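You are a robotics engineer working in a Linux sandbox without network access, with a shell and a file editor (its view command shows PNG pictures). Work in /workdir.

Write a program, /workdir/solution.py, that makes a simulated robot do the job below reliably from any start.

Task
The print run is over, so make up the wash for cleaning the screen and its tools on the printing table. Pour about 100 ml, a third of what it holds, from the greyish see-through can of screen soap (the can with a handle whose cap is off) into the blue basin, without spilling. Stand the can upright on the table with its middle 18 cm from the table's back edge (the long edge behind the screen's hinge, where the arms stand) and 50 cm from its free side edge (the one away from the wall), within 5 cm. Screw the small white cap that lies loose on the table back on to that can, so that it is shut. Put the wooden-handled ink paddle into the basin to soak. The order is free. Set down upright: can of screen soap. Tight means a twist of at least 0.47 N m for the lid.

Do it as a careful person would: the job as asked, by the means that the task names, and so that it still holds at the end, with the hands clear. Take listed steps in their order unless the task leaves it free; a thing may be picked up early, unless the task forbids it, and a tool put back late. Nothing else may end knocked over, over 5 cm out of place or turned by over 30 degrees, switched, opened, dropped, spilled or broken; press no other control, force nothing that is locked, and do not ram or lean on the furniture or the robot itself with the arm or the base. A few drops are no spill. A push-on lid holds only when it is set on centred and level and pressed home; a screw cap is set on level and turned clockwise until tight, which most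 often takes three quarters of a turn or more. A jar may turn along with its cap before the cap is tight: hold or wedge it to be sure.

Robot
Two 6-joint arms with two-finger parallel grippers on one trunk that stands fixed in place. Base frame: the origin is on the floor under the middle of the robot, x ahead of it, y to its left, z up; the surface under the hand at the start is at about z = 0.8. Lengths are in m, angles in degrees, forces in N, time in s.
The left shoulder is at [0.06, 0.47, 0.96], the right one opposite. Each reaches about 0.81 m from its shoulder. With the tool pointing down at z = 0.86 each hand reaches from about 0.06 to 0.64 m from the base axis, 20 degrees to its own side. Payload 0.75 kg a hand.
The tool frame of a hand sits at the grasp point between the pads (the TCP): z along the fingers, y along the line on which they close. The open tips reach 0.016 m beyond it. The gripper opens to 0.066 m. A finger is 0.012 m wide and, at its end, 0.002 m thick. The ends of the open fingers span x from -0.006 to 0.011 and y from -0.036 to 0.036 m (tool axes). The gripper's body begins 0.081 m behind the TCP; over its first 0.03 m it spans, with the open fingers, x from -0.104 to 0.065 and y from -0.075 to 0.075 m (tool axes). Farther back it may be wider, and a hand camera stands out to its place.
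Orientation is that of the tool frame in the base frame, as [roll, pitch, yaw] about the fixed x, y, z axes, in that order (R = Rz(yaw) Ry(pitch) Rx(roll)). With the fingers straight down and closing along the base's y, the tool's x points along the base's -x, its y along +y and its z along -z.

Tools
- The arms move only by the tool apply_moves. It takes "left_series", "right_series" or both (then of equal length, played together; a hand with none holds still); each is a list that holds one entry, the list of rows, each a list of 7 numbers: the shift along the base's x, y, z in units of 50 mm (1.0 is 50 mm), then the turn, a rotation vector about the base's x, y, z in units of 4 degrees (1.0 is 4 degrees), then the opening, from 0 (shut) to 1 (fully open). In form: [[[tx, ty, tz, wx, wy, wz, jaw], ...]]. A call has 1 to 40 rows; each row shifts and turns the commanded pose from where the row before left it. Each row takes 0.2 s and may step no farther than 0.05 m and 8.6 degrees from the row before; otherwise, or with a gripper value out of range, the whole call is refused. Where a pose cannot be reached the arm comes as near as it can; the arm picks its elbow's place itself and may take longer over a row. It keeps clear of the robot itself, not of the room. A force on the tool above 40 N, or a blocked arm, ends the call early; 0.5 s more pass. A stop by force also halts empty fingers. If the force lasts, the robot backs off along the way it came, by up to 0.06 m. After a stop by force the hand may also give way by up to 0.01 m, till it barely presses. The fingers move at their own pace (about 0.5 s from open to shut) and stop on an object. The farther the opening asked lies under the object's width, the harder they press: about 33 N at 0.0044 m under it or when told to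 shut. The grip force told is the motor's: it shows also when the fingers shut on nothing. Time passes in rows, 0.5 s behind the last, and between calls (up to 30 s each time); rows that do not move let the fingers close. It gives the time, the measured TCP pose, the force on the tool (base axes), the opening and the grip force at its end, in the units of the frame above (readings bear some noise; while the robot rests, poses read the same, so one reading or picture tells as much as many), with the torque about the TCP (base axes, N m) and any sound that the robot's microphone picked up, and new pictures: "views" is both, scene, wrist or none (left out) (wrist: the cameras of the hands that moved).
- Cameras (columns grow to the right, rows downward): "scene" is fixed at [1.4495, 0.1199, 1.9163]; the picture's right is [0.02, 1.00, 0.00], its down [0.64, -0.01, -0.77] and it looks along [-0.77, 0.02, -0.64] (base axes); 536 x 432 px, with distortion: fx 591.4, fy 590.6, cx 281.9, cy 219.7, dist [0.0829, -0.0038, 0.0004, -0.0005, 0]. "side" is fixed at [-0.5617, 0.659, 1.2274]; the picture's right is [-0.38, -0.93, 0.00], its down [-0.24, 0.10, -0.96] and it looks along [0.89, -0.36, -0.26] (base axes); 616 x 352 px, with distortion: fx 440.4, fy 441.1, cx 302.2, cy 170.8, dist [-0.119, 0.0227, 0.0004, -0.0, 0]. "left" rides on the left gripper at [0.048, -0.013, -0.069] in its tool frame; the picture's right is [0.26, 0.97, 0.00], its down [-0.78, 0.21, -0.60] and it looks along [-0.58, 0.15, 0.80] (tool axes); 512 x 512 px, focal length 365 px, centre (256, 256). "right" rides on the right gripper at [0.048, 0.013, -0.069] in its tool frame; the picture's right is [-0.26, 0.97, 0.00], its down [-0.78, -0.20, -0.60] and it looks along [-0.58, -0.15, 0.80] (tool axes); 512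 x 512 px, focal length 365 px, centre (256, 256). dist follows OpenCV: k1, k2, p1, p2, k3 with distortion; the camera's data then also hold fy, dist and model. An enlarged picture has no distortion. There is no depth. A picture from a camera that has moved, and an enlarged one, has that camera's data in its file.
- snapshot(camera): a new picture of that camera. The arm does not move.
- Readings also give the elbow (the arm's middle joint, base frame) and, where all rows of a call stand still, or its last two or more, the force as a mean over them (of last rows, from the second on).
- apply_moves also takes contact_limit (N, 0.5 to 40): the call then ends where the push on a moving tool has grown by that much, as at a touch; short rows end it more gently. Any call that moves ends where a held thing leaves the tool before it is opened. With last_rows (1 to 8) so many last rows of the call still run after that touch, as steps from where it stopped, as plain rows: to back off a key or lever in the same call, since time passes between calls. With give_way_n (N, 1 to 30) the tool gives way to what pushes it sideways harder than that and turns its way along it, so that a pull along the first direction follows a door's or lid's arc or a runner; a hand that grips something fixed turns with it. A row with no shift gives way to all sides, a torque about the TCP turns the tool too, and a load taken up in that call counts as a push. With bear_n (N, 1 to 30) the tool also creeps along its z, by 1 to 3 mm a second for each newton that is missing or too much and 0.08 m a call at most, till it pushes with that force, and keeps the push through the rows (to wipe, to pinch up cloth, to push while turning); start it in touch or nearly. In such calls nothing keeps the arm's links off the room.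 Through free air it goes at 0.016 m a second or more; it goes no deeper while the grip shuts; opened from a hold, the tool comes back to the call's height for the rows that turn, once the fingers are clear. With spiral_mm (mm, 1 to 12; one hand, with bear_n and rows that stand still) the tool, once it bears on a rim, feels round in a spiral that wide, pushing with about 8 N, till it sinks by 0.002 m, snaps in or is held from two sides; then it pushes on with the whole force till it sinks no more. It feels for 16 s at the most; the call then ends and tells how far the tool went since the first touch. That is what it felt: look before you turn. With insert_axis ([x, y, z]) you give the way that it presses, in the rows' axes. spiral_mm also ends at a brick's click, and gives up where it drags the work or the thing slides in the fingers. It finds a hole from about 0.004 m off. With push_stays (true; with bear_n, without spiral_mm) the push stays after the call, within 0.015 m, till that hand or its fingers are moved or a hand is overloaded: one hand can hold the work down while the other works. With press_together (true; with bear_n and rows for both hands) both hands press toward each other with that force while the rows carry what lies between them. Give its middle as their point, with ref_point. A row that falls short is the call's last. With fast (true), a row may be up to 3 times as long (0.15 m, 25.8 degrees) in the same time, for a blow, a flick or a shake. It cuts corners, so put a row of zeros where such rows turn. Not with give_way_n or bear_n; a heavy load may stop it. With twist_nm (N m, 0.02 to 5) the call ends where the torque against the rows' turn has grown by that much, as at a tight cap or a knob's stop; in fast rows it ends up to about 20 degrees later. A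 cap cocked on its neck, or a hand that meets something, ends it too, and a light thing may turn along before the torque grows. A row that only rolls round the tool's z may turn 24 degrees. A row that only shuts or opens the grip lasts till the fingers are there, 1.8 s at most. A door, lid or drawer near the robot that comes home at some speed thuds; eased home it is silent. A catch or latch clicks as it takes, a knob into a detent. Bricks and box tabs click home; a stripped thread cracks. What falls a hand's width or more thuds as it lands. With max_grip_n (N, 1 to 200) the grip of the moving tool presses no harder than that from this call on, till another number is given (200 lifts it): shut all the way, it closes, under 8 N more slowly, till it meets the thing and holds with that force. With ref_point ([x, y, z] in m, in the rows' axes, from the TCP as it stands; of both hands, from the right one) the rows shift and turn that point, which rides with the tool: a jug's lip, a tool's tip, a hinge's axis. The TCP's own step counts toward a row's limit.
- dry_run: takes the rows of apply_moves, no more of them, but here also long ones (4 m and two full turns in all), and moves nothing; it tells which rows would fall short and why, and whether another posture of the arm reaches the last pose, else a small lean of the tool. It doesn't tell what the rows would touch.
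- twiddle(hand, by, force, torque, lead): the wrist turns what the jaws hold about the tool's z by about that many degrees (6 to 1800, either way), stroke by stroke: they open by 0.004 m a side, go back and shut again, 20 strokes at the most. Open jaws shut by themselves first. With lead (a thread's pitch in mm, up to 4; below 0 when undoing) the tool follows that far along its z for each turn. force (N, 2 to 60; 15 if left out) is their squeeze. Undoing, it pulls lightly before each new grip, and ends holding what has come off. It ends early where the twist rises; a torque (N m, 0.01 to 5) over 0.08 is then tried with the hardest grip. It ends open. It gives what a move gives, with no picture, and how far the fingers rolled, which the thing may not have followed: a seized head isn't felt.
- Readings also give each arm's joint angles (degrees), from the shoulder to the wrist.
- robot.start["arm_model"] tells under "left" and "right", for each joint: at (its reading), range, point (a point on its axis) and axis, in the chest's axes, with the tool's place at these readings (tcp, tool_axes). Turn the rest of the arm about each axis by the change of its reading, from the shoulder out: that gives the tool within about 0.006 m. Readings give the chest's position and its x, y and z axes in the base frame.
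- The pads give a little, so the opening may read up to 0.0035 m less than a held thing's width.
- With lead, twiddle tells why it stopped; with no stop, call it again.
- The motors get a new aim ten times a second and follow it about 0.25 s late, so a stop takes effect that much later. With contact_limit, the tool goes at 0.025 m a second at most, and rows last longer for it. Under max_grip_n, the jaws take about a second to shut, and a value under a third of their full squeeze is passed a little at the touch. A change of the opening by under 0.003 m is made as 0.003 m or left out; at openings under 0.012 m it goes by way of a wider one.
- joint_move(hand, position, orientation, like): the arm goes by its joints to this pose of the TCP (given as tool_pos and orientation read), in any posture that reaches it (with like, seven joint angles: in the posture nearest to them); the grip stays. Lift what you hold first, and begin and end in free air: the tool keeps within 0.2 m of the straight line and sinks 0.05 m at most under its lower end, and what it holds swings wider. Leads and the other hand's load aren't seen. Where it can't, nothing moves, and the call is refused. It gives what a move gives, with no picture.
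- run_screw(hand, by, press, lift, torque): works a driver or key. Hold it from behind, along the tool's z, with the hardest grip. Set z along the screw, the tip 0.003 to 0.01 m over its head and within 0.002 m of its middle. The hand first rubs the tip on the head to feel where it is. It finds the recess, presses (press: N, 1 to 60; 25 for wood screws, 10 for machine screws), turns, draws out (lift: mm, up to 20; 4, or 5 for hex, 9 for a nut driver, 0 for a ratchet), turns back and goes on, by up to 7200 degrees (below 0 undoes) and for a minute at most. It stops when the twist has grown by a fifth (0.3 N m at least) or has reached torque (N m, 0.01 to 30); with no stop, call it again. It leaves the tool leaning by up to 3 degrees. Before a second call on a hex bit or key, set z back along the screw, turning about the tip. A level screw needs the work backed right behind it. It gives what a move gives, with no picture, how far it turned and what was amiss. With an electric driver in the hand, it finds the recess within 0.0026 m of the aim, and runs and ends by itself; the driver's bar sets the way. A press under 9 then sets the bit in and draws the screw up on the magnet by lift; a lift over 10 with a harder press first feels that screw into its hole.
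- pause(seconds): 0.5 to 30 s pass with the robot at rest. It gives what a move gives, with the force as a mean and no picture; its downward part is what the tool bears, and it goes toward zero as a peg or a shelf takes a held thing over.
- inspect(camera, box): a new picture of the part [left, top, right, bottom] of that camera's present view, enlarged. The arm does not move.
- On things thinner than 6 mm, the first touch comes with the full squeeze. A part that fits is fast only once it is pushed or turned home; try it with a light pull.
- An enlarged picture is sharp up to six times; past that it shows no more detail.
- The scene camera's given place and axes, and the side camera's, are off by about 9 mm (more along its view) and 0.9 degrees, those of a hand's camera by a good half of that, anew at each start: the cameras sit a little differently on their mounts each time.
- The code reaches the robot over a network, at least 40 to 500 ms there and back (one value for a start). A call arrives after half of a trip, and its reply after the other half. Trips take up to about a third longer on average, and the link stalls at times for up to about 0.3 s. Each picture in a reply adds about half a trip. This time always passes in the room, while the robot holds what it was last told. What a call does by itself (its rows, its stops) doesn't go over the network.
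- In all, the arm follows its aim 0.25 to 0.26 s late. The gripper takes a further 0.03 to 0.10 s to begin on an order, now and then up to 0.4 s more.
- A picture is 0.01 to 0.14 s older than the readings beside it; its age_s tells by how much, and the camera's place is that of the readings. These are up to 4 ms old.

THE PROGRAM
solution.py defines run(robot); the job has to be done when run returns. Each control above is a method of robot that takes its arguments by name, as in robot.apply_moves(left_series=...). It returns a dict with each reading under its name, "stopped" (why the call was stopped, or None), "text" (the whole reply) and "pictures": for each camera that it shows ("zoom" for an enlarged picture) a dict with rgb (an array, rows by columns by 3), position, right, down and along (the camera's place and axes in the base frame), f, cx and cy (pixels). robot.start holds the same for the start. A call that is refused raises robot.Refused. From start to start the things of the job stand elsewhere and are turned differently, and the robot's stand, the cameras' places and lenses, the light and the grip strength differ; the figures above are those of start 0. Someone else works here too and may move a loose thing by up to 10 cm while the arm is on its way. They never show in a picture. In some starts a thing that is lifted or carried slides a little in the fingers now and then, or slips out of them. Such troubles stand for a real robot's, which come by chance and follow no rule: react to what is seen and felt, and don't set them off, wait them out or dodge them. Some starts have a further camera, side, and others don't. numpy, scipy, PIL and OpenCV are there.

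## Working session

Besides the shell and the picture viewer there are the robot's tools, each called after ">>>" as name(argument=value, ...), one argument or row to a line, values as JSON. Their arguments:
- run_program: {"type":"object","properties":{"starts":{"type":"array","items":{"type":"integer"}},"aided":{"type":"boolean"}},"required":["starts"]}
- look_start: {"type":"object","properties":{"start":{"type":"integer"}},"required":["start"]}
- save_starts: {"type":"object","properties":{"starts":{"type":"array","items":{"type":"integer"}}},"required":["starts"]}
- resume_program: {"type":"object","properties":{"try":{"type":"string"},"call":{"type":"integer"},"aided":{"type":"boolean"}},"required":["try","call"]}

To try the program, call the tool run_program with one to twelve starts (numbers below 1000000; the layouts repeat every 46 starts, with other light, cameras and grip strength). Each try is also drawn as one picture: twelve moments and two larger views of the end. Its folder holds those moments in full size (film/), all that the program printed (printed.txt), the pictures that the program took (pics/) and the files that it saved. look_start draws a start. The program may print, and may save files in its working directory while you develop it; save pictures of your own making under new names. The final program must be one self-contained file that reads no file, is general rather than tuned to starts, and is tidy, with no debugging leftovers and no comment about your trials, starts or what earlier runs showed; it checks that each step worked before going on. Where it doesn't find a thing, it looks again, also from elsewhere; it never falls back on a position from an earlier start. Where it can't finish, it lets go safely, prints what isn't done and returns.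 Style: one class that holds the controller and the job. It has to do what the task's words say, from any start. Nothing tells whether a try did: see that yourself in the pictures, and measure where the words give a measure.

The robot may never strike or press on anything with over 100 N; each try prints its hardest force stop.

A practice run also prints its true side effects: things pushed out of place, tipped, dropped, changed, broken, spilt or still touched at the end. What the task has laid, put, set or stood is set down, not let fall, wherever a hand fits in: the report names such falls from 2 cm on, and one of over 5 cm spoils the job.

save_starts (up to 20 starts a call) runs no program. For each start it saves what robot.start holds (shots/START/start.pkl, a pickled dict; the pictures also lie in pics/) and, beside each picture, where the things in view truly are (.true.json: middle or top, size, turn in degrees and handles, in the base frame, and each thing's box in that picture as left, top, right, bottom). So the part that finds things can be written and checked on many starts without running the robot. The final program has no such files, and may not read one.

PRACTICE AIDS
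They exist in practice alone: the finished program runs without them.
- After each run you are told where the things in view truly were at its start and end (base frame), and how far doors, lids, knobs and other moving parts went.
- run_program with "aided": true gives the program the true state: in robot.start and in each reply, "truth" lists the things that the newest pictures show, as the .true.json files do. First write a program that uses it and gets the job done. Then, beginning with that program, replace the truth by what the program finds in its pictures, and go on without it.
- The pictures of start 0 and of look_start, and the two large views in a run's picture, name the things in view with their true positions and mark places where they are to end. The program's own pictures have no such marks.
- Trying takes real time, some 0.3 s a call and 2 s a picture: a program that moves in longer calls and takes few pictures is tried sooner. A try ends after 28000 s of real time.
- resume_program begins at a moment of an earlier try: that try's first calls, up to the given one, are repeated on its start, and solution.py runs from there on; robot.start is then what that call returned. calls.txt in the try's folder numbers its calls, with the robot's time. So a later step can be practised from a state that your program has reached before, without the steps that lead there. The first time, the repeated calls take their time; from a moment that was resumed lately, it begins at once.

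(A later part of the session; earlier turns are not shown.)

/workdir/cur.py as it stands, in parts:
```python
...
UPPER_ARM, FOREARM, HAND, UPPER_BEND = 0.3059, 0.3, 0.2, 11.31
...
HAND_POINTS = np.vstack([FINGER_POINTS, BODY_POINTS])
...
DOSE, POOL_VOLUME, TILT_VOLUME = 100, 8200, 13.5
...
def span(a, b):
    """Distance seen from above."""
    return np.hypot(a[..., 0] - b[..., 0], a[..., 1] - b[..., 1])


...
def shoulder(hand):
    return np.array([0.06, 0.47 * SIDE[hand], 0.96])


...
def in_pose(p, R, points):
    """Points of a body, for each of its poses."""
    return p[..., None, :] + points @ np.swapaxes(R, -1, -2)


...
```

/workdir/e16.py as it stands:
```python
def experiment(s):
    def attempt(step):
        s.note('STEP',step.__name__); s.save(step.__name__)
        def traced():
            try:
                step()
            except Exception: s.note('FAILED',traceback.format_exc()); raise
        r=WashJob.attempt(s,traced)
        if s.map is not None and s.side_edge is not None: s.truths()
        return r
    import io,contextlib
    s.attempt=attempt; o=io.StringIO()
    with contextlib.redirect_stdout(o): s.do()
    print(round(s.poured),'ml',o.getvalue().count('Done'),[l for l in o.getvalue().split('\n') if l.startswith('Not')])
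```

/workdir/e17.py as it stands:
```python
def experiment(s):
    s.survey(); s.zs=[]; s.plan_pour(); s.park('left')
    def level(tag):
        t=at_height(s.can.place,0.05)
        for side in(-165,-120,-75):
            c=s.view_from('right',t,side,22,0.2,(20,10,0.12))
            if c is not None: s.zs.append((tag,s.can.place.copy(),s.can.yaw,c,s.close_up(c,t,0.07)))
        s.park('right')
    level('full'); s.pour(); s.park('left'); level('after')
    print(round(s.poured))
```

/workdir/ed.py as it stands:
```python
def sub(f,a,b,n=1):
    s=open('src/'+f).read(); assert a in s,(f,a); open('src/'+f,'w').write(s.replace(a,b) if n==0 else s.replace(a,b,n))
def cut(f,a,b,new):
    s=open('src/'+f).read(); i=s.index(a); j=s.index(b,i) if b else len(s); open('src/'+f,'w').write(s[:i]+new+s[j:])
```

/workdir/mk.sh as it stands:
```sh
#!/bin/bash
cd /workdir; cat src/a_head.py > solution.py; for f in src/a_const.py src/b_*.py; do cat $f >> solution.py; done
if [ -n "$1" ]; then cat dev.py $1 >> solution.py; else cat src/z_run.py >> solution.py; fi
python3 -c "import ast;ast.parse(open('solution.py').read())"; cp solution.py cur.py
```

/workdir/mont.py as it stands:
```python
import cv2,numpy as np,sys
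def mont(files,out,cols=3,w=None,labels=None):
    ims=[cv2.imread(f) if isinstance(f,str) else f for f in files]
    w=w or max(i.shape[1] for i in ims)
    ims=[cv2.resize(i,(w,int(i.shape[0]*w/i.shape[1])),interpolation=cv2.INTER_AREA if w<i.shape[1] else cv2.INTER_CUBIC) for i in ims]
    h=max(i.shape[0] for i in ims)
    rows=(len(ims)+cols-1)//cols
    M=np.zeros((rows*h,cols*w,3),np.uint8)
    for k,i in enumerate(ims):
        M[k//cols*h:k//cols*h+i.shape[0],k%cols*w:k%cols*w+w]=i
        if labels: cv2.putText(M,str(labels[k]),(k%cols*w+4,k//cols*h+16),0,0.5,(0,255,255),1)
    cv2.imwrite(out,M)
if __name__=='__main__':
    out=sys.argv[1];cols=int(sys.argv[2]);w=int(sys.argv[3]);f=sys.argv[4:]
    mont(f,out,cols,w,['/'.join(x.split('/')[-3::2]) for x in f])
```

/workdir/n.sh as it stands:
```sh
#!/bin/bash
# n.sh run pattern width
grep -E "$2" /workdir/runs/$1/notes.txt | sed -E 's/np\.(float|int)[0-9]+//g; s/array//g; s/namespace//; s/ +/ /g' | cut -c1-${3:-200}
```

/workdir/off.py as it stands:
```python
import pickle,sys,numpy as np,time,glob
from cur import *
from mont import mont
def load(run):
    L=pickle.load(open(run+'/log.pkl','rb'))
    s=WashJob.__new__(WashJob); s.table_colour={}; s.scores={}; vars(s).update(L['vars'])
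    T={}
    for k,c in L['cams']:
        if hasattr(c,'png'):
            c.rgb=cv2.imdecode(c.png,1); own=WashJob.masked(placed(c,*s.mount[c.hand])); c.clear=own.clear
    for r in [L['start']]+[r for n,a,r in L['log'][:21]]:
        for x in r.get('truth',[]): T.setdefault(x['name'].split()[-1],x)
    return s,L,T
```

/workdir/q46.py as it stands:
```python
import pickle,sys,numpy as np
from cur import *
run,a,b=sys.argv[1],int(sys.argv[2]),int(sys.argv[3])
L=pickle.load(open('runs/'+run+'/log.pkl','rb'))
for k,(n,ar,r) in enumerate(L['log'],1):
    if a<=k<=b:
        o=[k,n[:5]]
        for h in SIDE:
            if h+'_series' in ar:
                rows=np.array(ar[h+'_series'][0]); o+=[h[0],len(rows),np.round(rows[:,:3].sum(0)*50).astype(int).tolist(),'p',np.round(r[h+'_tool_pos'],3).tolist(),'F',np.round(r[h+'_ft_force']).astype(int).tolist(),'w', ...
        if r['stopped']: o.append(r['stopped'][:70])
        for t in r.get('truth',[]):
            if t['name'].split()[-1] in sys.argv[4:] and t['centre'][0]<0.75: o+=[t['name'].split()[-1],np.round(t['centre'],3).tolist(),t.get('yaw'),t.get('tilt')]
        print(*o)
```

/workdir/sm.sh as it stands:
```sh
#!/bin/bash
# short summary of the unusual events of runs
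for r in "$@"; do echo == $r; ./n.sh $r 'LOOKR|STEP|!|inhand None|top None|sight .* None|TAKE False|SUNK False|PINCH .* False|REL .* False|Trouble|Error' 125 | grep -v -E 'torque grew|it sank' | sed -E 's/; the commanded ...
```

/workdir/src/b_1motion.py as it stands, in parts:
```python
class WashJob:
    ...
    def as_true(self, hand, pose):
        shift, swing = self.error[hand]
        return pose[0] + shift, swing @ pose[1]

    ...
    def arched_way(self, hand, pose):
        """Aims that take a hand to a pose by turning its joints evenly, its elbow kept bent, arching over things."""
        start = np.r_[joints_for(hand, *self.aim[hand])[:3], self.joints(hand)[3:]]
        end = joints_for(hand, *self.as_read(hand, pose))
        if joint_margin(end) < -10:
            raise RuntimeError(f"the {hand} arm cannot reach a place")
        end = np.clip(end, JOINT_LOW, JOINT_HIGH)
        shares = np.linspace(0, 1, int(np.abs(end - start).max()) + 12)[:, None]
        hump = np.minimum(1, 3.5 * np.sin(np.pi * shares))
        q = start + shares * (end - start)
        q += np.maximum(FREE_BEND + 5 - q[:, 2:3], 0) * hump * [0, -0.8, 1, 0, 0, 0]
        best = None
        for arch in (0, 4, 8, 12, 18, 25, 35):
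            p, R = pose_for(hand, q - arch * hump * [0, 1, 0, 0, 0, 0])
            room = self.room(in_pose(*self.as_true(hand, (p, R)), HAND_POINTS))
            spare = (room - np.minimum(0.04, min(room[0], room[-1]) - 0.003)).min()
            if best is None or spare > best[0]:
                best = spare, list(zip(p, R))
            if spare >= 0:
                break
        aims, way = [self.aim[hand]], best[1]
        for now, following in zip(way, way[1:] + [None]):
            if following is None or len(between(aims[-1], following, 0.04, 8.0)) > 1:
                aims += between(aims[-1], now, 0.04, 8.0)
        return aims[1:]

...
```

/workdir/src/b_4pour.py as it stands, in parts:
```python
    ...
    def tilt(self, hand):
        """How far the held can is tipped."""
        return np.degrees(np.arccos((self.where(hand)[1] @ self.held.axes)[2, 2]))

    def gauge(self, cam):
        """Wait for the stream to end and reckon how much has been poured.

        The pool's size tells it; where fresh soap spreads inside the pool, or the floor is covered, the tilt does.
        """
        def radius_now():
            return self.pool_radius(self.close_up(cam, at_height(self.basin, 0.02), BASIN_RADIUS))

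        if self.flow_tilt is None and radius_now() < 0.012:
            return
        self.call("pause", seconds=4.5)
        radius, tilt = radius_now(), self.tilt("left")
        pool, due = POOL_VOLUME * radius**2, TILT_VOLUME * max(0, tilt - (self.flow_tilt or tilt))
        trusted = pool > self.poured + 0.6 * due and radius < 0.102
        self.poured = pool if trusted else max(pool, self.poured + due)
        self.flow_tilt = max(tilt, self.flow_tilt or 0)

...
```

```bash
cd /workdir && python3 - <<'E'
import glob,cv2,pickle
from mont import mont
ims=[];lab=[]
for r in (87,86,90,88):
    fs=sorted(glob.glob('runs/029_start%d/pics/*_zoom.png'%r))
    nums=[int(f.split('/')[-1][:3]) for f in fs]
    # pool pictures: the long run of close numbers
    groups=[[0]]
    for i in range(1,len(fs)):
        if nums[i]-nums[i-1]<=5: groups[-1].append(i)
        else: groups.append([i])
    g=max(groups,key=len)
    for i in g[-4:]: ims.append(cv2.imread(fs[i])); lab.append('%d:%d'%(r,nums[i]))
mont(ims,'v/a.png',4,400,lab)
E
```

```text
(no output)
```

View /workdir/v/a.png

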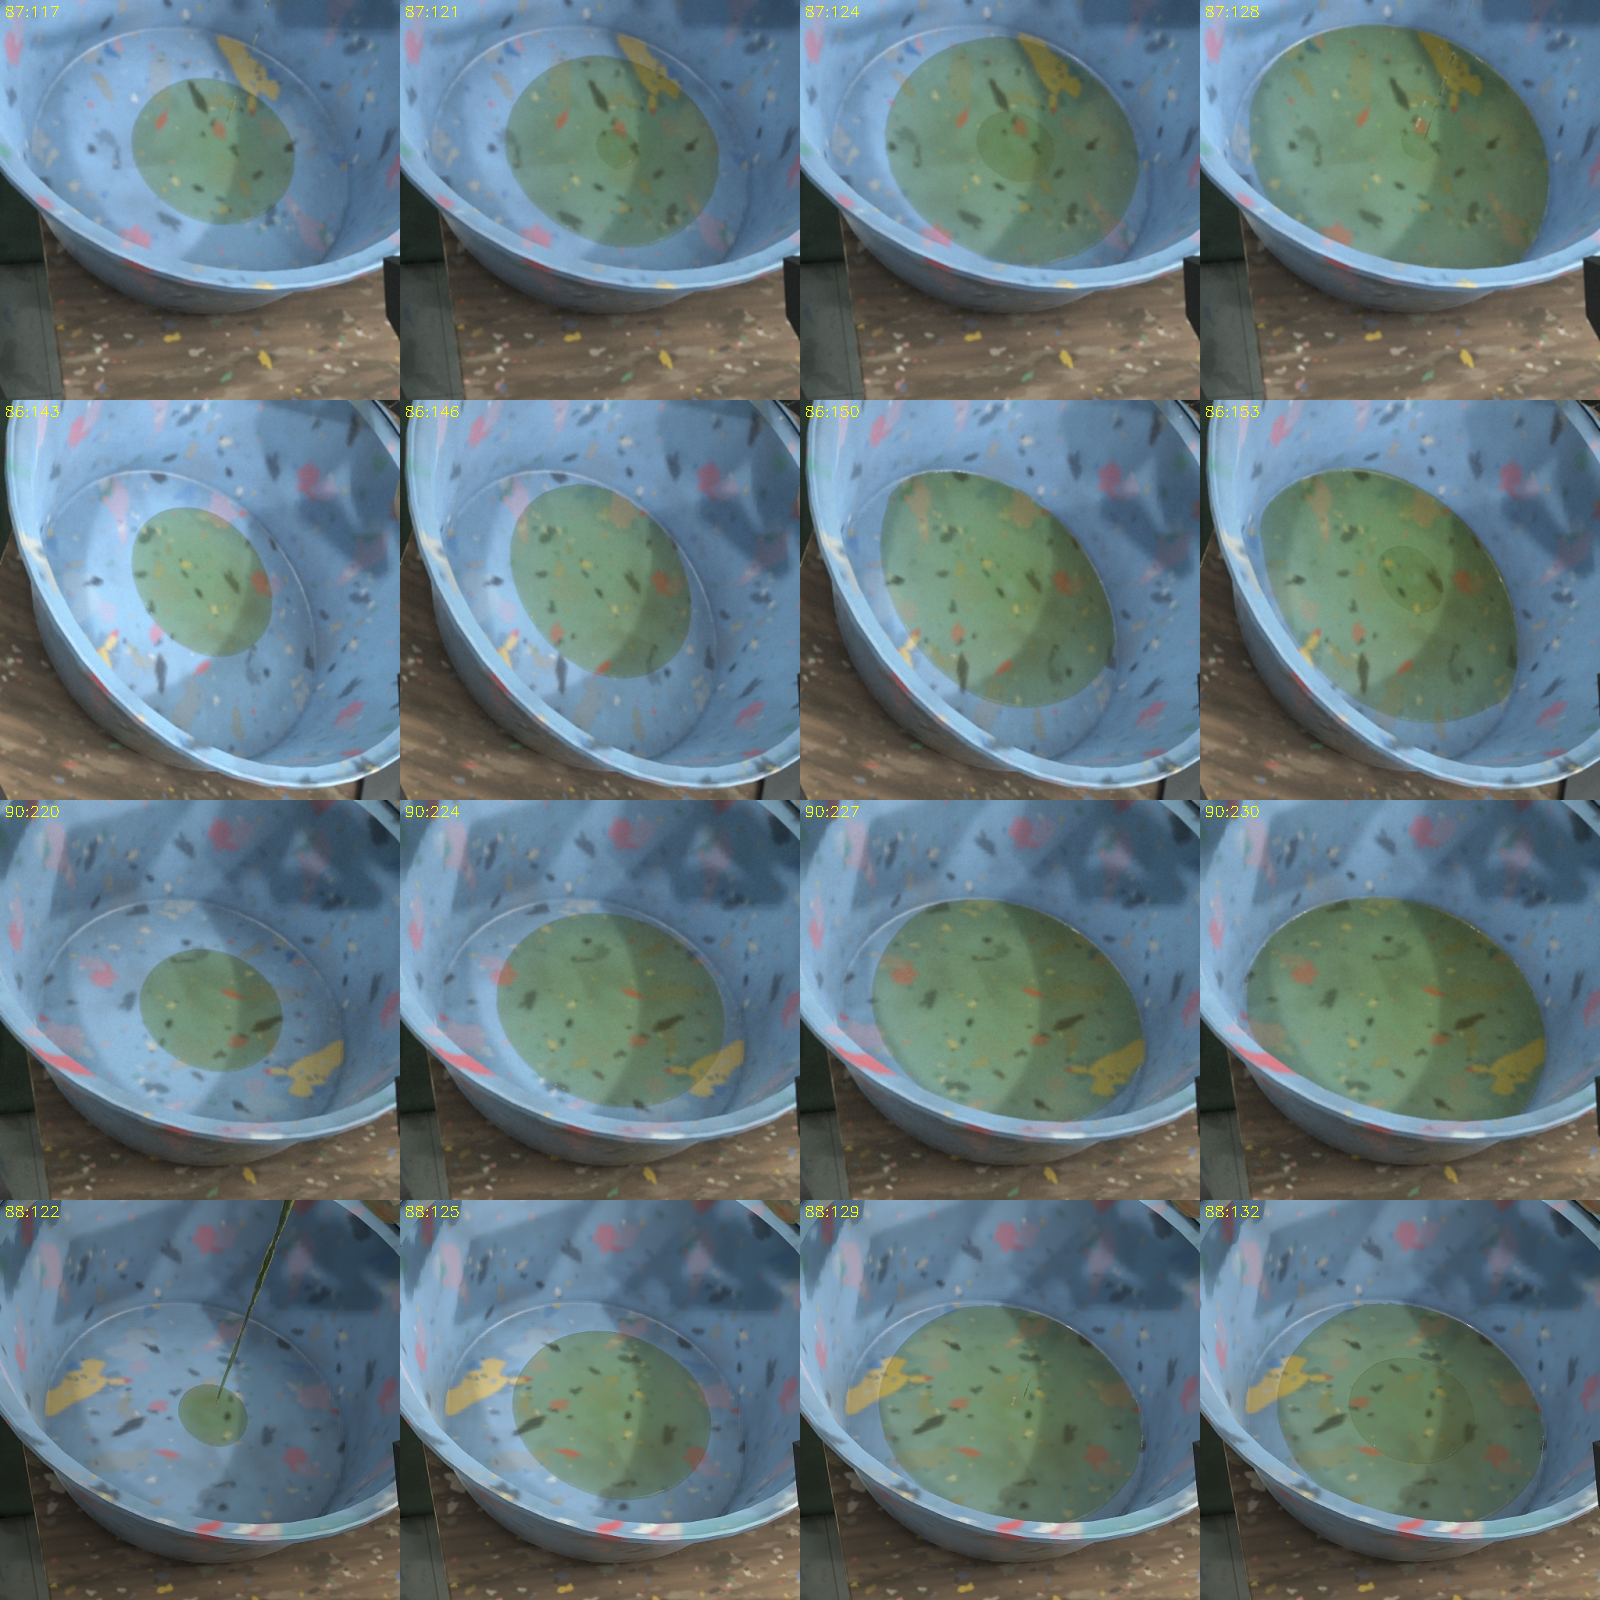

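```bash
cd /workdir && PYTHONPATH=. python3 - <<'E'
from ed import *
cut('b_4pour.py','        The pool\'s size tells it','        """\n        def radius_now','''        The pool's size tells too little where fresh soap spreads inside it, so each degree of tilt counts as well.
''')
cut('b_4pour.py','        radius, tilt = radius_now()','        self.flow_tilt = max(','''        tilt = self.tilt("left")
        due = TILT_VOLUME * max(0, tilt - (self.flow_tilt or tilt))
        self.poured = max(POOL_VOLUME * radius_now() ** 2, self.poured + due)
''')
E
sed -n '/def gauge/,/def dose/p' src/b_4pour.py; ./mk.sh e17.py
```

```text
    def gauge(self, cam):
        """Wait for the stream to end and reckon how much has been poured.

        The pool's size tells too little where fresh soap spreads inside it, so each degree of tilt counts as well.
        """
        def radius_now():
            return self.pool_radius(self.close_up(cam, at_height(self.basin, 0.02), BASIN_RADIUS))

        if self.flow_tilt is None and radius_now() < 0.012:
            return
        self.call("pause", seconds=4.5)
        tilt = self.tilt("left")
        due = TILT_VOLUME * max(0, tilt - (self.flow_tilt or tilt))
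        self.poured = max(POOL_VOLUME * radius_now() ** 2, self.poured + due)
        self.flow_tilt = max(tilt, self.flow_tilt or 0)

    def dose(self, cam):
```

>>> run_program(
  starts=[86,87,90,140,141,142,143,144,145,146],
  aided=true,
)

```text
start 86: the program ran to its end; ended at 243 s after 158 calls; force stops 0; side effects: none; picture: runs/030_start86/film.png
truly, at the start (base frame, m): can of screen soap middle [0.496, 0.102, 0.881], turned 130.0 degrees; blue basin middle [0.403, 0.369, 0.856], turned 94.0 degrees; back strip of the printing table top [0.395, 0.18, 0.8], turned 90.0 degrees; ink paddle middle [0.295, 0.035, 0.806], turned 89.0 degrees
truly, at the end (base frame, m): can of screen soap middle [0.368, 0.041, 0.881], turned -171.0 degrees; blue basin middle [0.403, 0.369, 0.856], turned 94.0 degrees; back strip of the printing table top [0.395, 0.18, 0.8], turned 90.0 degrees; ink paddle middle [0.295, 0.035, 0.806], turned 89.0 degrees
101

start 87: the program ran to its end; ended at 237 s after 127 calls; force stops 0; side effects: none; picture: runs/030_start87/film.png
truly, at the start (base frame, m): can of screen soap middle [0.453, 0.066, 0.881], turned 43.0 degrees; blue basin middle [0.382, 0.412, 0.856], turned -87.0 degrees; back strip of the printing table top [0.395, 0.18, 0.8], turned 90.0 degrees; ink paddle middle [0.33, 0.05, 0.806], turned 90.0 degrees; lid middle [0.42, -0.06, 0.808], turned 90.0 degrees
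truly, at the end (base frame, m): can of screen soap middle [0.475, 0.036, 0.881], turned -1.0 degrees; blue basin middle [0.382, 0.412, 0.856], turned -87.0 degrees; back strip of the printing table top [0.395, 0.18, 0.8], turned 90.0 degrees; ink paddle middle [0.33, 0.05, 0.806], turned 90.0 degrees; roll of grey tape middle [0.572, -0.3, 0.812], turned 90.0 degrees
104

start 90: the program ran to its end; ended at 219 s after 135 calls; force stops 0; side effects: none; picture: runs/030_start90/film.png
truly, at the start (base frame, m): can of screen soap middle [0.519, 0.16, 0.881], turned -102.0 degrees; blue basin middle [0.393, 0.436, 0.856], turned -171.0 degrees; back strip of the printing table top [0.395, 0.23, 0.8], turned 90.0 degrees; ink paddle middle [0.314, 0.049, 0.806], turned -71.0 degrees
truly, at the end (base frame, m): can of screen soap middle [0.507, 0.091, 0.881], turned -99.0 degrees; blue basin middle [0.393, 0.436, 0.856], turned -171.0 degrees; back strip of the printing table top [0.395, 0.23, 0.8], turned 90.0 degrees; ink paddle middle [0.314, 0.049, 0.806], turned -71.0 degrees
100

start 140: the program ran to its end; ended at 284 s after 171 calls; force stops 0; side effects: none; picture: runs/030_start140/film.png
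truly, at the start (base frame, m): can of screen soap middle [0.532, 0.069, 0.881], turned -81.0 degrees; blue basin middle [0.463, 0.403, 0.856], turned 94.0 degrees; back strip of the printing table top [0.445, 0.13, 0.8], turned 90.0 degrees; ink paddle middle [0.352, -0.021, 0.806], turned 95.0 degrees
truly, at the end (base frame, m): can of screen soap middle [0.463, 0.038, 0.881], turned -92.0 degrees; blue basin middle [0.463, 0.403, 0.856], turned 94.0 degrees; back strip of the printing table top [0.445, 0.13, 0.8], turned 90.0 degrees; ink paddle middle [0.352, -0.021, 0.806], turned 95.0 degrees
101

start 141: the program ran to its end; ended at 342 s after 200 calls; force stops 0; side effects: none; picture: runs/030_start141/film.png
truly, at the start (base frame, m): can of screen soap middle [0.491, 0.124, 0.881], turned 111.0 degrees; blue basin middle [0.48, 0.36, 0.856], turned 90.0 degrees; back strip of the printing table top [0.445, 0.18, 0.8], turned 90.0 degrees; ink paddle middle [0.38, 0.05, 0.806], turned 90.0 degrees; lid middle [0.47, -0.06, 0.808], turned 90.0 degrees
truly, at the end (base frame, m): can of screen soap middle [0.552, 0.008, 0.881], turned -4.0 degrees; blue basin middle [0.48, 0.36, 0.856], turned 90.0 degrees; back strip of the printing table top [0.445, 0.18, 0.8], turned 90.0 degrees; ink paddle middle [0.38, 0.05, 0.806], turned 90.0 degrees
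; s.park('left'); level('after')
                                             ~~~~~^^^^^^^^^
  File "solution.py", line 1761, in level
    c=s.view_from('right',t,side,22,0.2,(20,10,0.12))
  File "solution.py", line 771, in view_from
    return self.view(hand, target, eyes, np.square(steps).sum(0))
           ~~~~~~~~~^^^^^^^^^^^^^^^^^^^^^^^^^^^^^^^^^^^^^^^^^^^^^
  File "solution.py", line 763, in view
    self.travel(hand, (p[cost.argmin()], R[cost.argmin()]), rest=3)
    ~~~~~~~~~~~^^^^^^^^^^^^^^^^^^^^^^^^^^^^^^^^^^^^^^^^^^^^^^^^^^^^
  File "solution.py", line 551, in travel
    raise RuntimeError(f"the {hand} arm was stopped on its way")
RuntimeError: the right arm was stopped on its way

start 142: the program ran to its end; ended at 311 s after 152 calls; force stops 0; side effects: none; picture: runs/030_start142/film.png
truly, at the start (base frame, m): can of screen soap middle [0.462, 0.01, 0.881], turned 67.0 degrees; blue basin middle [0.407, 0.398, 0.856], turned 80.0 degrees; back strip of the printing table top [0.395, 0.13, 0.8], turned 90.0 degrees; ink paddle middle [0.32, 0.06, 0.806], turned -106.0 degrees; lid middle [0.42, -0.11, 0.808], turned 90.0 degrees
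truly, at the end (base frame, m): can of screen soap middle [0.519, 0.0, 0.881], turned -22.0 degrees; blue basin middle [0.407, 0.398, 0.856], turned 80.0 degrees; back strip of the printing table top [0.395, 0.13, 0.8], turned 90.0 degrees; ink paddle middle [0.32, 0.06, 0.806], turned -106.0 degrees
100

start 143: the program ran to its end; ended at 275 s after 150 calls; force stops 0; side effects: none; picture: runs/030_start143/film.png
truly, at the start (base frame, m): can of screen soap middle [0.575, -0.046, 0.881], turned 16.0 degrees; blue basin middle [0.458, 0.308, 0.856], turned 104.0 degrees; back strip of the printing table top [0.445, 0.13, 0.8], turned 90.0 degrees; ink paddle middle [0.347, -0.084, 0.806], turned -99.0 degrees
truly, at the end (base frame, m): can of screen soap middle [0.534, -0.033, 0.881], turned -8.0 degrees; blue basin middle [0.458, 0.308, 0.856], turned 104.0 degrees; back strip of the printing table top [0.445, 0.13, 0.8], turned 90.0 degrees; ink paddle middle [0.347, -0.084, 0.806], turned -99.0 degrees
96

start 144: the program ran to its end; ended at 247 s after 132 calls; force stops 0; side effects: none; picture: runs/030_start144/film.png
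truly, at the start (base frame, m): can of screen soap middle [0.501, 0.188, 0.881], turned 68.0 degrees; blue basin middle [0.447, 0.463, 0.856], turned 85.0 degrees; back strip of the printing table top [0.445, 0.23, 0.8], turned 90.0 degrees; ink paddle middle [0.345, -0.042, 0.806], turned 92.0 degrees
truly, at the end (base frame, m): can of screen soap middle [0.446, 0.127, 0.881], turned -11.0 degrees; blue basin middle [0.447, 0.463, 0.856], turned 85.0 degrees; back strip of the printing table top [0.445, 0.23, 0.8], turned 90.0 degrees; ink paddle middle [0.345, -0.042, 0.806], turned 92.0 degrees
97

start 145: the program ran to its end; ended at 217 s after 113 calls; force stops 0; side effects: none; picture: runs/030_start145/film.png
truly, at the start (base frame, m): can of screen soap middle [0.485, 0.089, 0.881], turned -91.0 degrees; blue basin middle [0.41, 0.428, 0.856], turned 18.0 degrees; back strip of the printing table top [0.395, 0.18, 0.8], turned 90.0 degrees; ink paddle middle [0.312, -0.014, 0.806], turned 84.0 degrees
truly, at the end (base frame, m): can of screen soap middle [0.474, 0.091, 0.881], turned -92.0 degrees; blue basin middle [0.41, 0.428, 0.856], turned 18.0 degrees; back strip of the printing table top [0.395, 0.18, 0.8], turned 90.0 degrees; ink paddle middle [0.312, -0.014, 0.806], turned 84.0 degrees
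104

start 146: the program ran to its end; ended at 235 s after 131 calls; force stops 0; side effects: none; picture: runs/030_start146/film.png
truly, at the start (base frame, m): can of screen soap middle [0.48, 0.116, 0.881], turned -149.0 degrees; blue basin middle [0.411, 0.394, 0.856], turned -15.0 degrees; back strip of the printing table top [0.395, 0.18, 0.8], turned 90.0 degrees; ink paddle middle [0.33, 0.05, 0.806], turned 90.0 degrees
truly, at the end (base frame, m): can of screen soap middle [0.458, 0.053, 0.881], turned -146.0 degrees; blue basin middle [0.411, 0.394, 0.856], turned -15.0 degrees; back strip of the printing table top [0.395, 0.18, 0.8], turned 90.0 degrees; ink paddle middle [0.33, 0.05, 0.806], turned 90.0 degrees
99
```

```bash
cd /workdir && python3 lev.py 'runs/030*' | awk '$9>0.0{k=$1" "$2; a[k]=a[k]" "$8} END{for(k in a) print k,a[k]}' | sort | paste - -;  for r in 86 87 90 140 141 142 143 144 145 146; do echo -n "$r "; ./n.sh 030_start$r 'pool' 80 | awk '$6>0{printf "%s/%s/%s ", $4,$5,$6}'; echo; done; ./sm.sh 030_start141 | cut -c1-900; python3 q46.py 030_start141 188 200 | cut -c1-220
```

```text
030_start140 after  38.7 38.9 38.6	030_start140 full  57.7 58.0 57.6
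030_start141 full  58.4 58.0	030_start142 after  38.2 39.2
030_start142 full  59.0 58.3	030_start143 after  39.2
030_start143 full  58.5	030_start144 after  40.3
030_start144 full  57.9 58.4	030_start145 after  37.9 37.5
030_start145 full  58.3 57.9	030_start146 after  37.5 38.0 37.8
030_start146 full  57.6 58.0 57.8	030_start86 after  38.6 39.3 39.2
030_start86 full  57.6 57.7 57.9	030_start87 after  38.4 39.0
030_start87 full  58.2 58.3	030_start90 after  37.8 37.5
030_start90 full  58.3 58.5 58.3	
86 90.6/90/23 92.6/92/54 94.7/94/82 96.1/95/101 
87 94.5/90/27 96.3/92/52 98.4/94/79 100.2/96/104 
90 94.9/92/44 96.4/93/66 98.9/96/100 
140 88.1/89/15 90.1/91/42 92.4/94/73 94.5/96/101 
141 89.9/89/17 92.2/92/48 94.3/94/76 96.1/95/100 
142 89.9/89/17 92.3/92/48 94.6/94/80 95.8/95/100 
143 90.5/89/17 92.3/91/41 94.6/93/72 96.4/95/96 
144 89.7/89/15 91.9/91/51 94.1/94/81 95.3/95/97 
145 92.2/89/18 94.5/92/51 96.6/94/78 98.5/96/104 
146 90.4/90/27 92.5/93/56 94.8/95/90 95.5/96/99 
== 030_start141
191 None ["right hand out of reach: row 7 (row 7: the arm can't take th;193 None ["right hand out of reach: row 11 (row 11: the arm can't take ;195 None ["right hand out of reach: row 1 (row 1: the arm can't take th;197 None ["right hand out of reach: row 1 (row 1: the arm can't take th; raise RuntimeError(f"the {hand} arm was stopped on its way");RuntimeError: the right arm was stopped on its way;
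188 apply l 4 [0, 0, 33] p [0.539, 0.002, 1.081] F [2, -3, -8] w 0.0658 q [38, 28, 71, 62, 23, 114]
189 snaps
190 apply l 20 [-271, 446, 2] p [0.267, 0.448, 1.118] F [10, -3, 6] w 0.0658 q [5, -27, 104, 1, 103, 6]
191 apply r 39 [186, 428, -203] p [0.194, -0.471, 1.217] F [3, -1, -6] w 0.0658 q [-23, -56, 105, 15, 95, -16]
192 apply r 4 [0, 0, 40] p [0.192, -0.47, 1.258] F [-2, 1, -14] w 0.0658 q [-31, -52, 94, 20, 102, -20]
193 apply r 40 [259, 450, -351] p [0.237, -0.486, 1.349] F [-3, 0, -14] w 0.0658 q [-30, -52, 92, 23, 75, -3]
194 apply r 5 [0, 0, 40] p [0.238, -0.488, 1.39] F [-1, 2, -11] w 0.0658 q [-24, -46, 79, 16, 79, 3]
195 apply r 40 [-178, 503, -210] p [0.238, -0.489, 1.39] F [1, 0, -11] w 0.0658 q [-9, -46, 79, 3, 78, 11]
196 apply r 5 [0, 0, 40] p [0.235, -0.488, 1.43] F [-1, 1, -20] w 0.0658 q [-6, -39, 64, 0, 85, 12]
197 apply r 40 [-247, 517, -221] p [0.234, -0.487, 1.43] F [-1, 1, -15] w 0.0658 q [6, -39, 64, -10, 86, 17]
198 apply r 40 [-4, 0, 13] p [0.229, -0.487, 1.443] F [-1, -2, -20] w 0.0658 q [4, -37, 59, -8, 89, 16]
199 apply r 40 [-4, 0, 13] p [0.225, -0.487, 1.456] F [-1, 1, -22] w 0.0658 q [1, -34, 52, -6, 92, 14]
200 apply r 39 [-4, 0, 13] p [0.22, -0.487, 1.468] F [-1, -2, -23] w 0.0658 q [1, -31, 46, -6, 96, 14]
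```

```bash
cd /workdir && PYTHONPATH=. python3 - <<'E'
from ed import *
sub('b_1motion.py','''            room = self.room(in_pose(*self.as_true(hand, (p, R)), HAND_POINTS))
            spare =''','''            if arch and span(p - HAND * R[..., 2], shoulder(hand)).min() < 0.08:
                break
            room = self.room(in_pose(*self.as_true(hand, (p, R)), HAND_POINTS))
            spare =''')
E
./mk.sh e16.py; cat q21all.sh
```

```text
cd /workdir; ./mk.sh e14.py; (python3 q21.py ${1:-0} $(seq 0 22) > v/o1.txt 2>&1 & python3 q21.py ${1:-0} $(seq 23 45) > v/o2.txt 2>&1; wait); cat v/o1.txt v/o2.txt | sed 's/paddle/pd/g; s/ yaw[0-9]*//; s/ cap-r0 |/ |/' | cut -c1-190
```

>>> run_program(
  starts=[1001,1002,1003,1004,1005,1006,1007,1008,1009,1010,1011,1012],
)

```text
start 1001: the program ran to its end; ended at 651 s after 351 calls; force stops 0; side effects: none; picture: runs/031_start1001/film.png
truly, at the start (base frame, m): can of screen soap middle [0.511, -0.144, 0.881], turned -79.0 degrees; blue basin middle [0.405, 0.409, 0.856], turned 174.0 degrees; back strip of the printing table top [0.395, 0.13, 0.8], turned 90.0 degrees; ink paddle middle [0.336, -0.048, 0.806], turned 97.0 degrees; lid middle [0.42, -0.11, 0.808], turned 90.0 degrees
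truly, at the end (base frame, m): can of screen soap middle [0.448, 0.04, 0.881], turned 90.0 degrees; blue basin middle [0.41, 0.412, 0.856], turned 173.0 degrees; back strip of the printing table top [0.395, 0.13, 0.8], turned 90.0 degrees; ink paddle middle [0.411, 0.412, 0.81], turned -134.0 degrees; roll of grey tape middle [0.572, -0.35, 0.812], turned 90.0 degrees
103 ml 4 []

start 1002: the program ran to its end; ended at 751 s after 401 calls; force stops 0; side effects: none; picture: runs/031_start1002/film.png
truly, at the start (base frame, m): can of screen soap middle [0.529, -0.02, 0.881], turned 87.0 degrees; blue basin middle [0.437, 0.334, 0.856], turned 90.0 degrees; back strip of the printing table top [0.395, 0.18, 0.8], turned 90.0 degrees; ink paddle middle [0.346, -0.039, 0.806], turned 97.0 degrees; lid middle [0.42, -0.06, 0.808], turned 90.0 degrees
truly, at the end (base frame, m): can of screen soap middle [0.457, 0.092, 0.881], turned 54.0 degrees; blue basin middle [0.434, 0.331, 0.856], turned 89.0 degrees; back strip of the printing table top [0.395, 0.18, 0.8], turned 90.0 degrees; ink paddle middle [0.437, 0.328, 0.812], turned -136.0 degrees
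103 ml 4 []

start 1003: the program ran to its end; ended at 800 s after 491 calls; force stops 0; side effects: none; picture: runs/031_start1003/film.png
truly, at the start (base frame, m): can of screen soap middle [0.433, 0.079, 0.881], turned 76.0 degrees; blue basin middle [0.422, 0.338, 0.856], turned -170.0 degrees; back strip of the printing table top [0.395, 0.13, 0.8], turned 90.0 degrees; ink paddle middle [0.306, -0.025, 0.806], turned 105.0 degrees; lid middle [0.42, -0.11, 0.808], turned 90.0 degrees
truly, at the end (base frame, m): can of screen soap middle [0.447, 0.046, 0.881], turned 101.0 degrees; blue basin middle [0.415, 0.336, 0.856], turned -171.0 degrees; ink paddle middle [0.416, 0.332, 0.812], turned -165.0 degrees; roll of grey tape middle [0.572, -0.35, 0.812], turned 90.0 degrees
103 ml 4 []

start 1004: the program ran to its end; ended at 898 s after 489 calls; force stops 0; side effects: none; picture: runs/031_start1004/film.png
truly, at the start (base frame, m): can of screen soap middle [0.504, 0.011, 0.881], turned 86.0 degrees; blue basin middle [0.433, 0.397, 0.856], turned 178.0 degrees; back strip of the printing table top [0.395, 0.23, 0.8], turned 90.0 degrees; ink paddle middle [0.336, 0.012, 0.806], turned 105.0 degrees; lid middle [0.42, -0.01, 0.808], turned 90.0 degrees
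truly, at the end (base frame, m): can of screen soap middle [0.442, 0.133, 0.881], turned 66.0 degrees; blue basin middle [0.434, 0.396, 0.856], turned 178.0 degrees; back strip of the printing table top [0.395, 0.23, 0.8], turned 90.0 degrees; ink paddle middle [0.434, 0.395, 0.81], turned 152.0 degrees; lid middle [0.436, 0.119, 0.959], turned 151.0 degrees
99 ml 4 []

start 1005: the program ran to its end; ended at 580 s after 309 calls; force stops 0; side effects: none; picture: runs/031_start1005/film.png
truly, at the start (base frame, m): can of screen soap middle [0.524, -0.089, 0.881], turned -106.0 degrees; blue basin middle [0.412, 0.343, 0.856], turned -85.0 degrees; back strip of the printing table top [0.395, 0.18, 0.8], turned 90.0 degrees; ink paddle middle [0.314, 0.035, 0.806], turned -91.0 degrees; lid middle [0.42, -0.06, 0.808], turned 90.0 degrees
truly, at the end (base frame, m): can of screen soap middle [0.46, 0.091, 0.881], turned 68.0 degrees; blue basin middle [0.412, 0.343, 0.856], turned -85.0 degrees; back strip of the printing table top [0.395, 0.18, 0.8], turned 90.0 degrees; ink paddle middle [0.413, 0.339, 0.812], turned -1.0 degrees; lid middle [0.455, 0.078, 0.959], turned 51.0 degrees
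106 ml 4 []

start 1006: the program ran to its end; ended at 592 s after 357 calls; force stops 0; side effects: none; picture: runs/031_start1006/film.png
truly, at the start (base frame, m): can of screen soap middle [0.496, 0.102, 0.881], turned 130.0 degrees; blue basin middle [0.403, 0.369, 0.856], turned 94.0 degrees; back strip of the printing table top [0.395, 0.18, 0.8], turned 90.0 degrees; ink paddle middle [0.295, 0.035, 0.806], turned 89.0 degrees; lid middle [0.42, -0.06, 0.808], turned 90.0 degrees; strip of yellow tape middle [0.714, 0.377, 0.846], turned 76.0 degrees; short red squeegee middle [0.694, 0.539, 0.81], turned -170.0 degrees
truly, at the end (base frame, m): can of screen soap middle [0.455, 0.093, 0.881], turned 89.0 degrees; blue basin middle [0.413, 0.37, 0.856], turned 94.0 degrees; back strip of the printing table top [0.395, 0.18, 0.8], turned 90.0 degrees; ink paddle middle [0.414, 0.369, 0.811], turned 3.0 degrees; lid middle [0.454, 0.079, 0.959], turned 161.0 degrees
102 ml 4 []

start 1007: the program ran to its end; ended at 566 s after 323 calls; force stops 0; side effects: none; picture: runs/031_start1007/film.png
truly, at the start (base frame, m): can of screen soap middle [0.453, 0.066, 0.881], turned 43.0 degrees; blue basin middle [0.382, 0.412, 0.856], turned -87.0 degrees; back strip of the printing table top [0.395, 0.18, 0.8], turned 90.0 degrees; ink paddle middle [0.33, 0.05, 0.806], turned 90.0 degrees
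truly, at the end (base frame, m): can of screen soap middle [0.45, 0.097, 0.881], turned 74.0 degrees; blue basin middle [0.382, 0.412, 0.856], turned -87.0 degrees; back strip of the printing table top [0.395, 0.18, 0.8], turned 90.0 degrees; ink paddle middle [0.383, 0.403, 0.812], turned -1.0 degrees; lid middle [0.446, 0.082, 0.959], turned 43.0 degrees
100 ml 4 []

start 1008: the program ran to its end; ended at 499 s after 295 calls; force stops 0; side effects: none; picture: runs/031_start1008/film.png
truly, at the start (base frame, m): can of screen soap middle [0.551, 0.117, 0.881], turned -84.0 degrees; blue basin middle [0.449, 0.41, 0.856], turned 14.0 degrees; back strip of the printing table top [0.445, 0.18, 0.8], turned 90.0 degrees; ink paddle middle [0.337, 0.005, 0.806], turned 91.0 degrees; lid middle [0.47, -0.06, 0.808], turned 90.0 degrees
truly, at the end (base frame, m): can of screen soap middle [0.515, 0.073, 0.881], turned 76.0 degrees; blue basin middle [0.449, 0.41, 0.856], turned 14.0 degrees; back strip of the printing table top [0.445, 0.18, 0.8], turned 90.0 degrees; ink paddle middle [0.44, 0.408, 0.81], turned 104.0 degrees
98 ml 4 []

start 1009: the program ran to its end; ended at 62 s after 38 calls; force stops 0; side effects: none; picture: runs/031_start1009/film.png
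truly, at the start (base frame, m): can of screen soap middle [0.577, -0.185, 0.881], turned 41.0 degrees; blue basin middle [0.468, 0.224, 0.856], turned -77.0 degrees; back strip of the printing table top [0.445, 0.03, 0.8], turned 90.0 degrees; ink paddle middle [0.366, -0.153, 0.806], turned 96.0 degrees; lid middle [0.47, -0.21, 0.808], turned 90.0 degrees
truly, at the end (base frame, m): can of screen soap middle [0.577, -0.185, 0.881], turned 41.0 degrees; blue basin middle [0.468, 0.224, 0.856], turned -77.0 degrees; back strip of the printing table top [0.445, 0.03, 0.8], turned 90.0 degrees; ink paddle middle [0.366, -0.153, 0.806], turned 96.0 degrees; lid middle [0.47, -0.21, 0.808], turned 90.0 degrees
0 ml 0 ['Not done: pour the soap, because an edge of the table is not to be seen.', 'Not done: soak the paddle, because an edge of the table is not to be seen.', 'Not done: screw the cap on, because an edge of the table is not to be seen.', 'Not done: stand the can in its place, because an edge of the table is not to be seen.']

start 1010: the program ran to its end; ended at 518 s after 286 calls; force stops 0; side effects: none; picture: runs/031_start1010/film.png
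truly, at the start (base frame, m): can of screen soap middle [0.519, 0.16, 0.881], turned -102.0 degrees; blue basin middle [0.393, 0.436, 0.856], turned -171.0 degrees; back strip of the printing table top [0.395, 0.23, 0.8], turned 90.0 degrees; ink paddle middle [0.314, 0.049, 0.806], turned -71.0 degrees
truly, at the end (base frame, m): can of screen soap middle [0.44, 0.124, 0.881], turned 56.0 degrees; blue basin middle [0.393, 0.436, 0.856], turned -171.0 degrees; back strip of the printing table top [0.395, 0.23, 0.8], turned 90.0 degrees; ink paddle middle [0.392, 0.428, 0.812], turned 1.0 degrees; lid middle [0.432, 0.111, 0.959], turned 121.0 degrees
100 ml 4 []

start 1011: the program ran to its end; ended at 639 s after 344 calls; force stops 0; side effects: none; picture: runs/031_start1011/film.png
truly, at the start (base frame, m): can of screen soap middle [0.523, 0.035, 0.881], turned -5.0 degrees; blue basin middle [0.409, 0.282, 0.856], turned -77.0 degrees; back strip of the printing table top [0.395, 0.13, 0.8], turned 90.0 degrees; ink paddle middle [0.331, -0.084, 0.806], turned 81.0 degrees; lid middle [0.42, -0.11, 0.808], turned 90.0 degrees
truly, at the end (base frame, m): can of screen soap middle [0.459, 0.046, 0.881], turned 88.0 degrees; blue basin middle [0.409, 0.281, 0.856], turned -77.0 degrees; back strip of the printing table top [0.395, 0.13, 0.8], turned 90.0 degrees; ink paddle middle [0.407, 0.28, 0.811], turned 118.0 degrees; roll of grey tape middle [0.572, -0.35, 0.812], turned 90.0 degrees
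104 ml 4 []

start 1012: the program ran to its end; ended at 519 s after 302 calls; force stops 0; side effects: none; picture: runs/031_start1012/film.png
truly, at the start (base frame, m): can of screen soap middle [0.466, 0.038, 0.881], turned 152.0 degrees; blue basin middle [0.418, 0.407, 0.856], turned -77.0 degrees; back strip of the printing table top [0.395, 0.18, 0.8], turned 90.0 degrees; ink paddle middle [0.322, 0.0, 0.806], turned -101.0 degrees; lid middle [0.42, -0.06, 0.808], turned 90.0 degrees
truly, at the end (base frame, m): can of screen soap middle [0.459, 0.093, 0.881], turned 94.0 degrees; blue basin middle [0.42, 0.403, 0.856], turned -76.0 degrees; back strip of the printing table top [0.395, 0.18, 0.8], turned 90.0 degrees; ink paddle middle [0.42, 0.403, 0.81], turned -77.0 degrees; lid middle [0.46, 0.079, 0.959], turned 69.0 degrees
101 ml 4 []
```

```bash
cd /workdir && cat runs/031_start1009/notes.txt | cut -c1-200 | tail -22; python3 - <<'E'
import glob,cv2
from mont import mont
fs=sorted(glob.glob('runs/031_start1009/pics/*_right.png'))[1:5]+sorted(glob.glob('runs/031_start1009/pics/*_left.png'))[1:5]
mont([cv2.imread(f) for f in fs],'v/a.png',4,400,[f[-13:] for f in fs])
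E
./sm.sh $(cd runs; ls -d 031*) | cut -c1-700
```

```text
    self.side_edge = rise(mosaic(cams, "wood", points)[0].mean(0), points[0, :, 1])
                     ~~~~^^^^^^^^^^^^^^^^^^^^^^^^^^^^^^^^^^^^^^^^^^^^^^^^^^^^^^^^^^
  File "solution.py", line 842, in rise
    raise RuntimeError("an edge of the table is not to be seen")
RuntimeError: an edge of the table is not to be seen

[19 27] STEP survey
[19 27] CHECKPOINT survey 19
[37 55] FAILED Traceback (most recent call last):
  File "solution.py", line 1763, in traced
    step()
    ~~~~^^
  File "solution.py", line 810, in survey
    self.find_edges(cams)
    ~~~~~~~~~~~~~~~^^^^^^
  File "solution.py", line 848, in find_edges
    self.side_edge = rise(mosaic(cams, "wood", points)[0].mean(0), points[0, :, 1])
                     ~~~~^^^^^^^^^^^^^^^^^^^^^^^^^^^^^^^^^^^^^^^^^^^^^^^^^^^^^^^^^^
  File "solution.py", line 842, in rise
    raise RuntimeError("an edge of the table is not to be seen")
RuntimeError: an edge of the table is not to be seen

== 031_start1001
0 STEP survey;21 STEP pour;36 stopped in row 4 (right hand): the held thing left the tool;38 LOOKROUND;151 STEP soak_paddle;200 STEP cap_can;324 STEP stand_can;
== 031_start1002
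0 STEP survey;21 STEP pour;166 STEP soak_paddle;224 STEP cap_can;376 STEP stand_can;
== 031_start1003
0 STEP survey;22 STEP pour;135 STEP soak_paddle;166 STEP cap_can;202 stopped in row 4 (right hand): the held thing left the tool;205 LOOKROUND;238 stopped in row 4 (right hand): the held thing left the tool;242 LOOKROUND;336 inhand None [ 0.0034 -0.0002 0.003 ] 0.5758;347 LOOKROUND;426 STEP stand_can;442 stopped in row 5 (right hand): the held thing left the tool;445 LOOKROUND;
== 031_start1004
0 STEP survey;21 STEP pour;41 stopped in row 1 (right hand): the held thing left the tool;45 LOOKROUND;79 stopped in row 3 (left hand): the held thing left the tool;81 LOOKROUND;99 sight cap None 0.6603 1;140 stopped in row 5 (left hand): the held thing left the tool;142 LOOKROUND;252 STEP soak_paddle;275 sight paddle None 0.3819 2;278 PINCH paddle False left p [0.338 0.0032 1.0332];278 LOOKROUND;323 STEP cap_can;428 None ["right hand out of reach: row 1 (row 1: the arm can't take th;435 STEP stand_can;446 stopped in row 5 (right hand): the held thing left the tool;449 LOOKROUND;
== 031_start1005
0 STEP survey;21 STEP pour;114 STEP soak_paddle;138 STEP cap_can;285 STEP stand_can;
== 031_start1006
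0 STEP survey;22 STEP pour;58 stopped in row 3 (left hand): the held thing left the tool;60 LOOKROUND;164 STEP soak_paddle;207 STEP cap_can;330 STEP stand_can;
== 031_start1007
0 STEP survey;22 STEP pour;112 STEP soak_paddle;167 STEP cap_can;299 STEP stand_can;
== 031_start1008
0 STEP survey;22 STEP pour;109 STEP soak_paddle;132 STEP cap_can;271 STEP stand_can;
== 031_start1009
0 STEP survey; raise RuntimeError("an edge of the table is not to be seen");RuntimeError: an edge of the table is not to be seen;19 STEP survey; raise RuntimeError("an edge of the table is not to be seen");RuntimeError: an edge of the table is not to be seen;
== 031_start1010
0 STEP survey;22 STEP pour;110 STEP soak_paddle;134 STEP cap_can;262 STEP stand_can;
== 031_start1011
0 STEP survey;22 STEP pour;116 STEP soak_paddle;170 STEP cap_can;317 STEP stand_can;
== 031_start1012
0 STEP survey;22 STEP pour;110 STEP soak_paddle;161 STEP cap_can;280 STEP stand_can;
```

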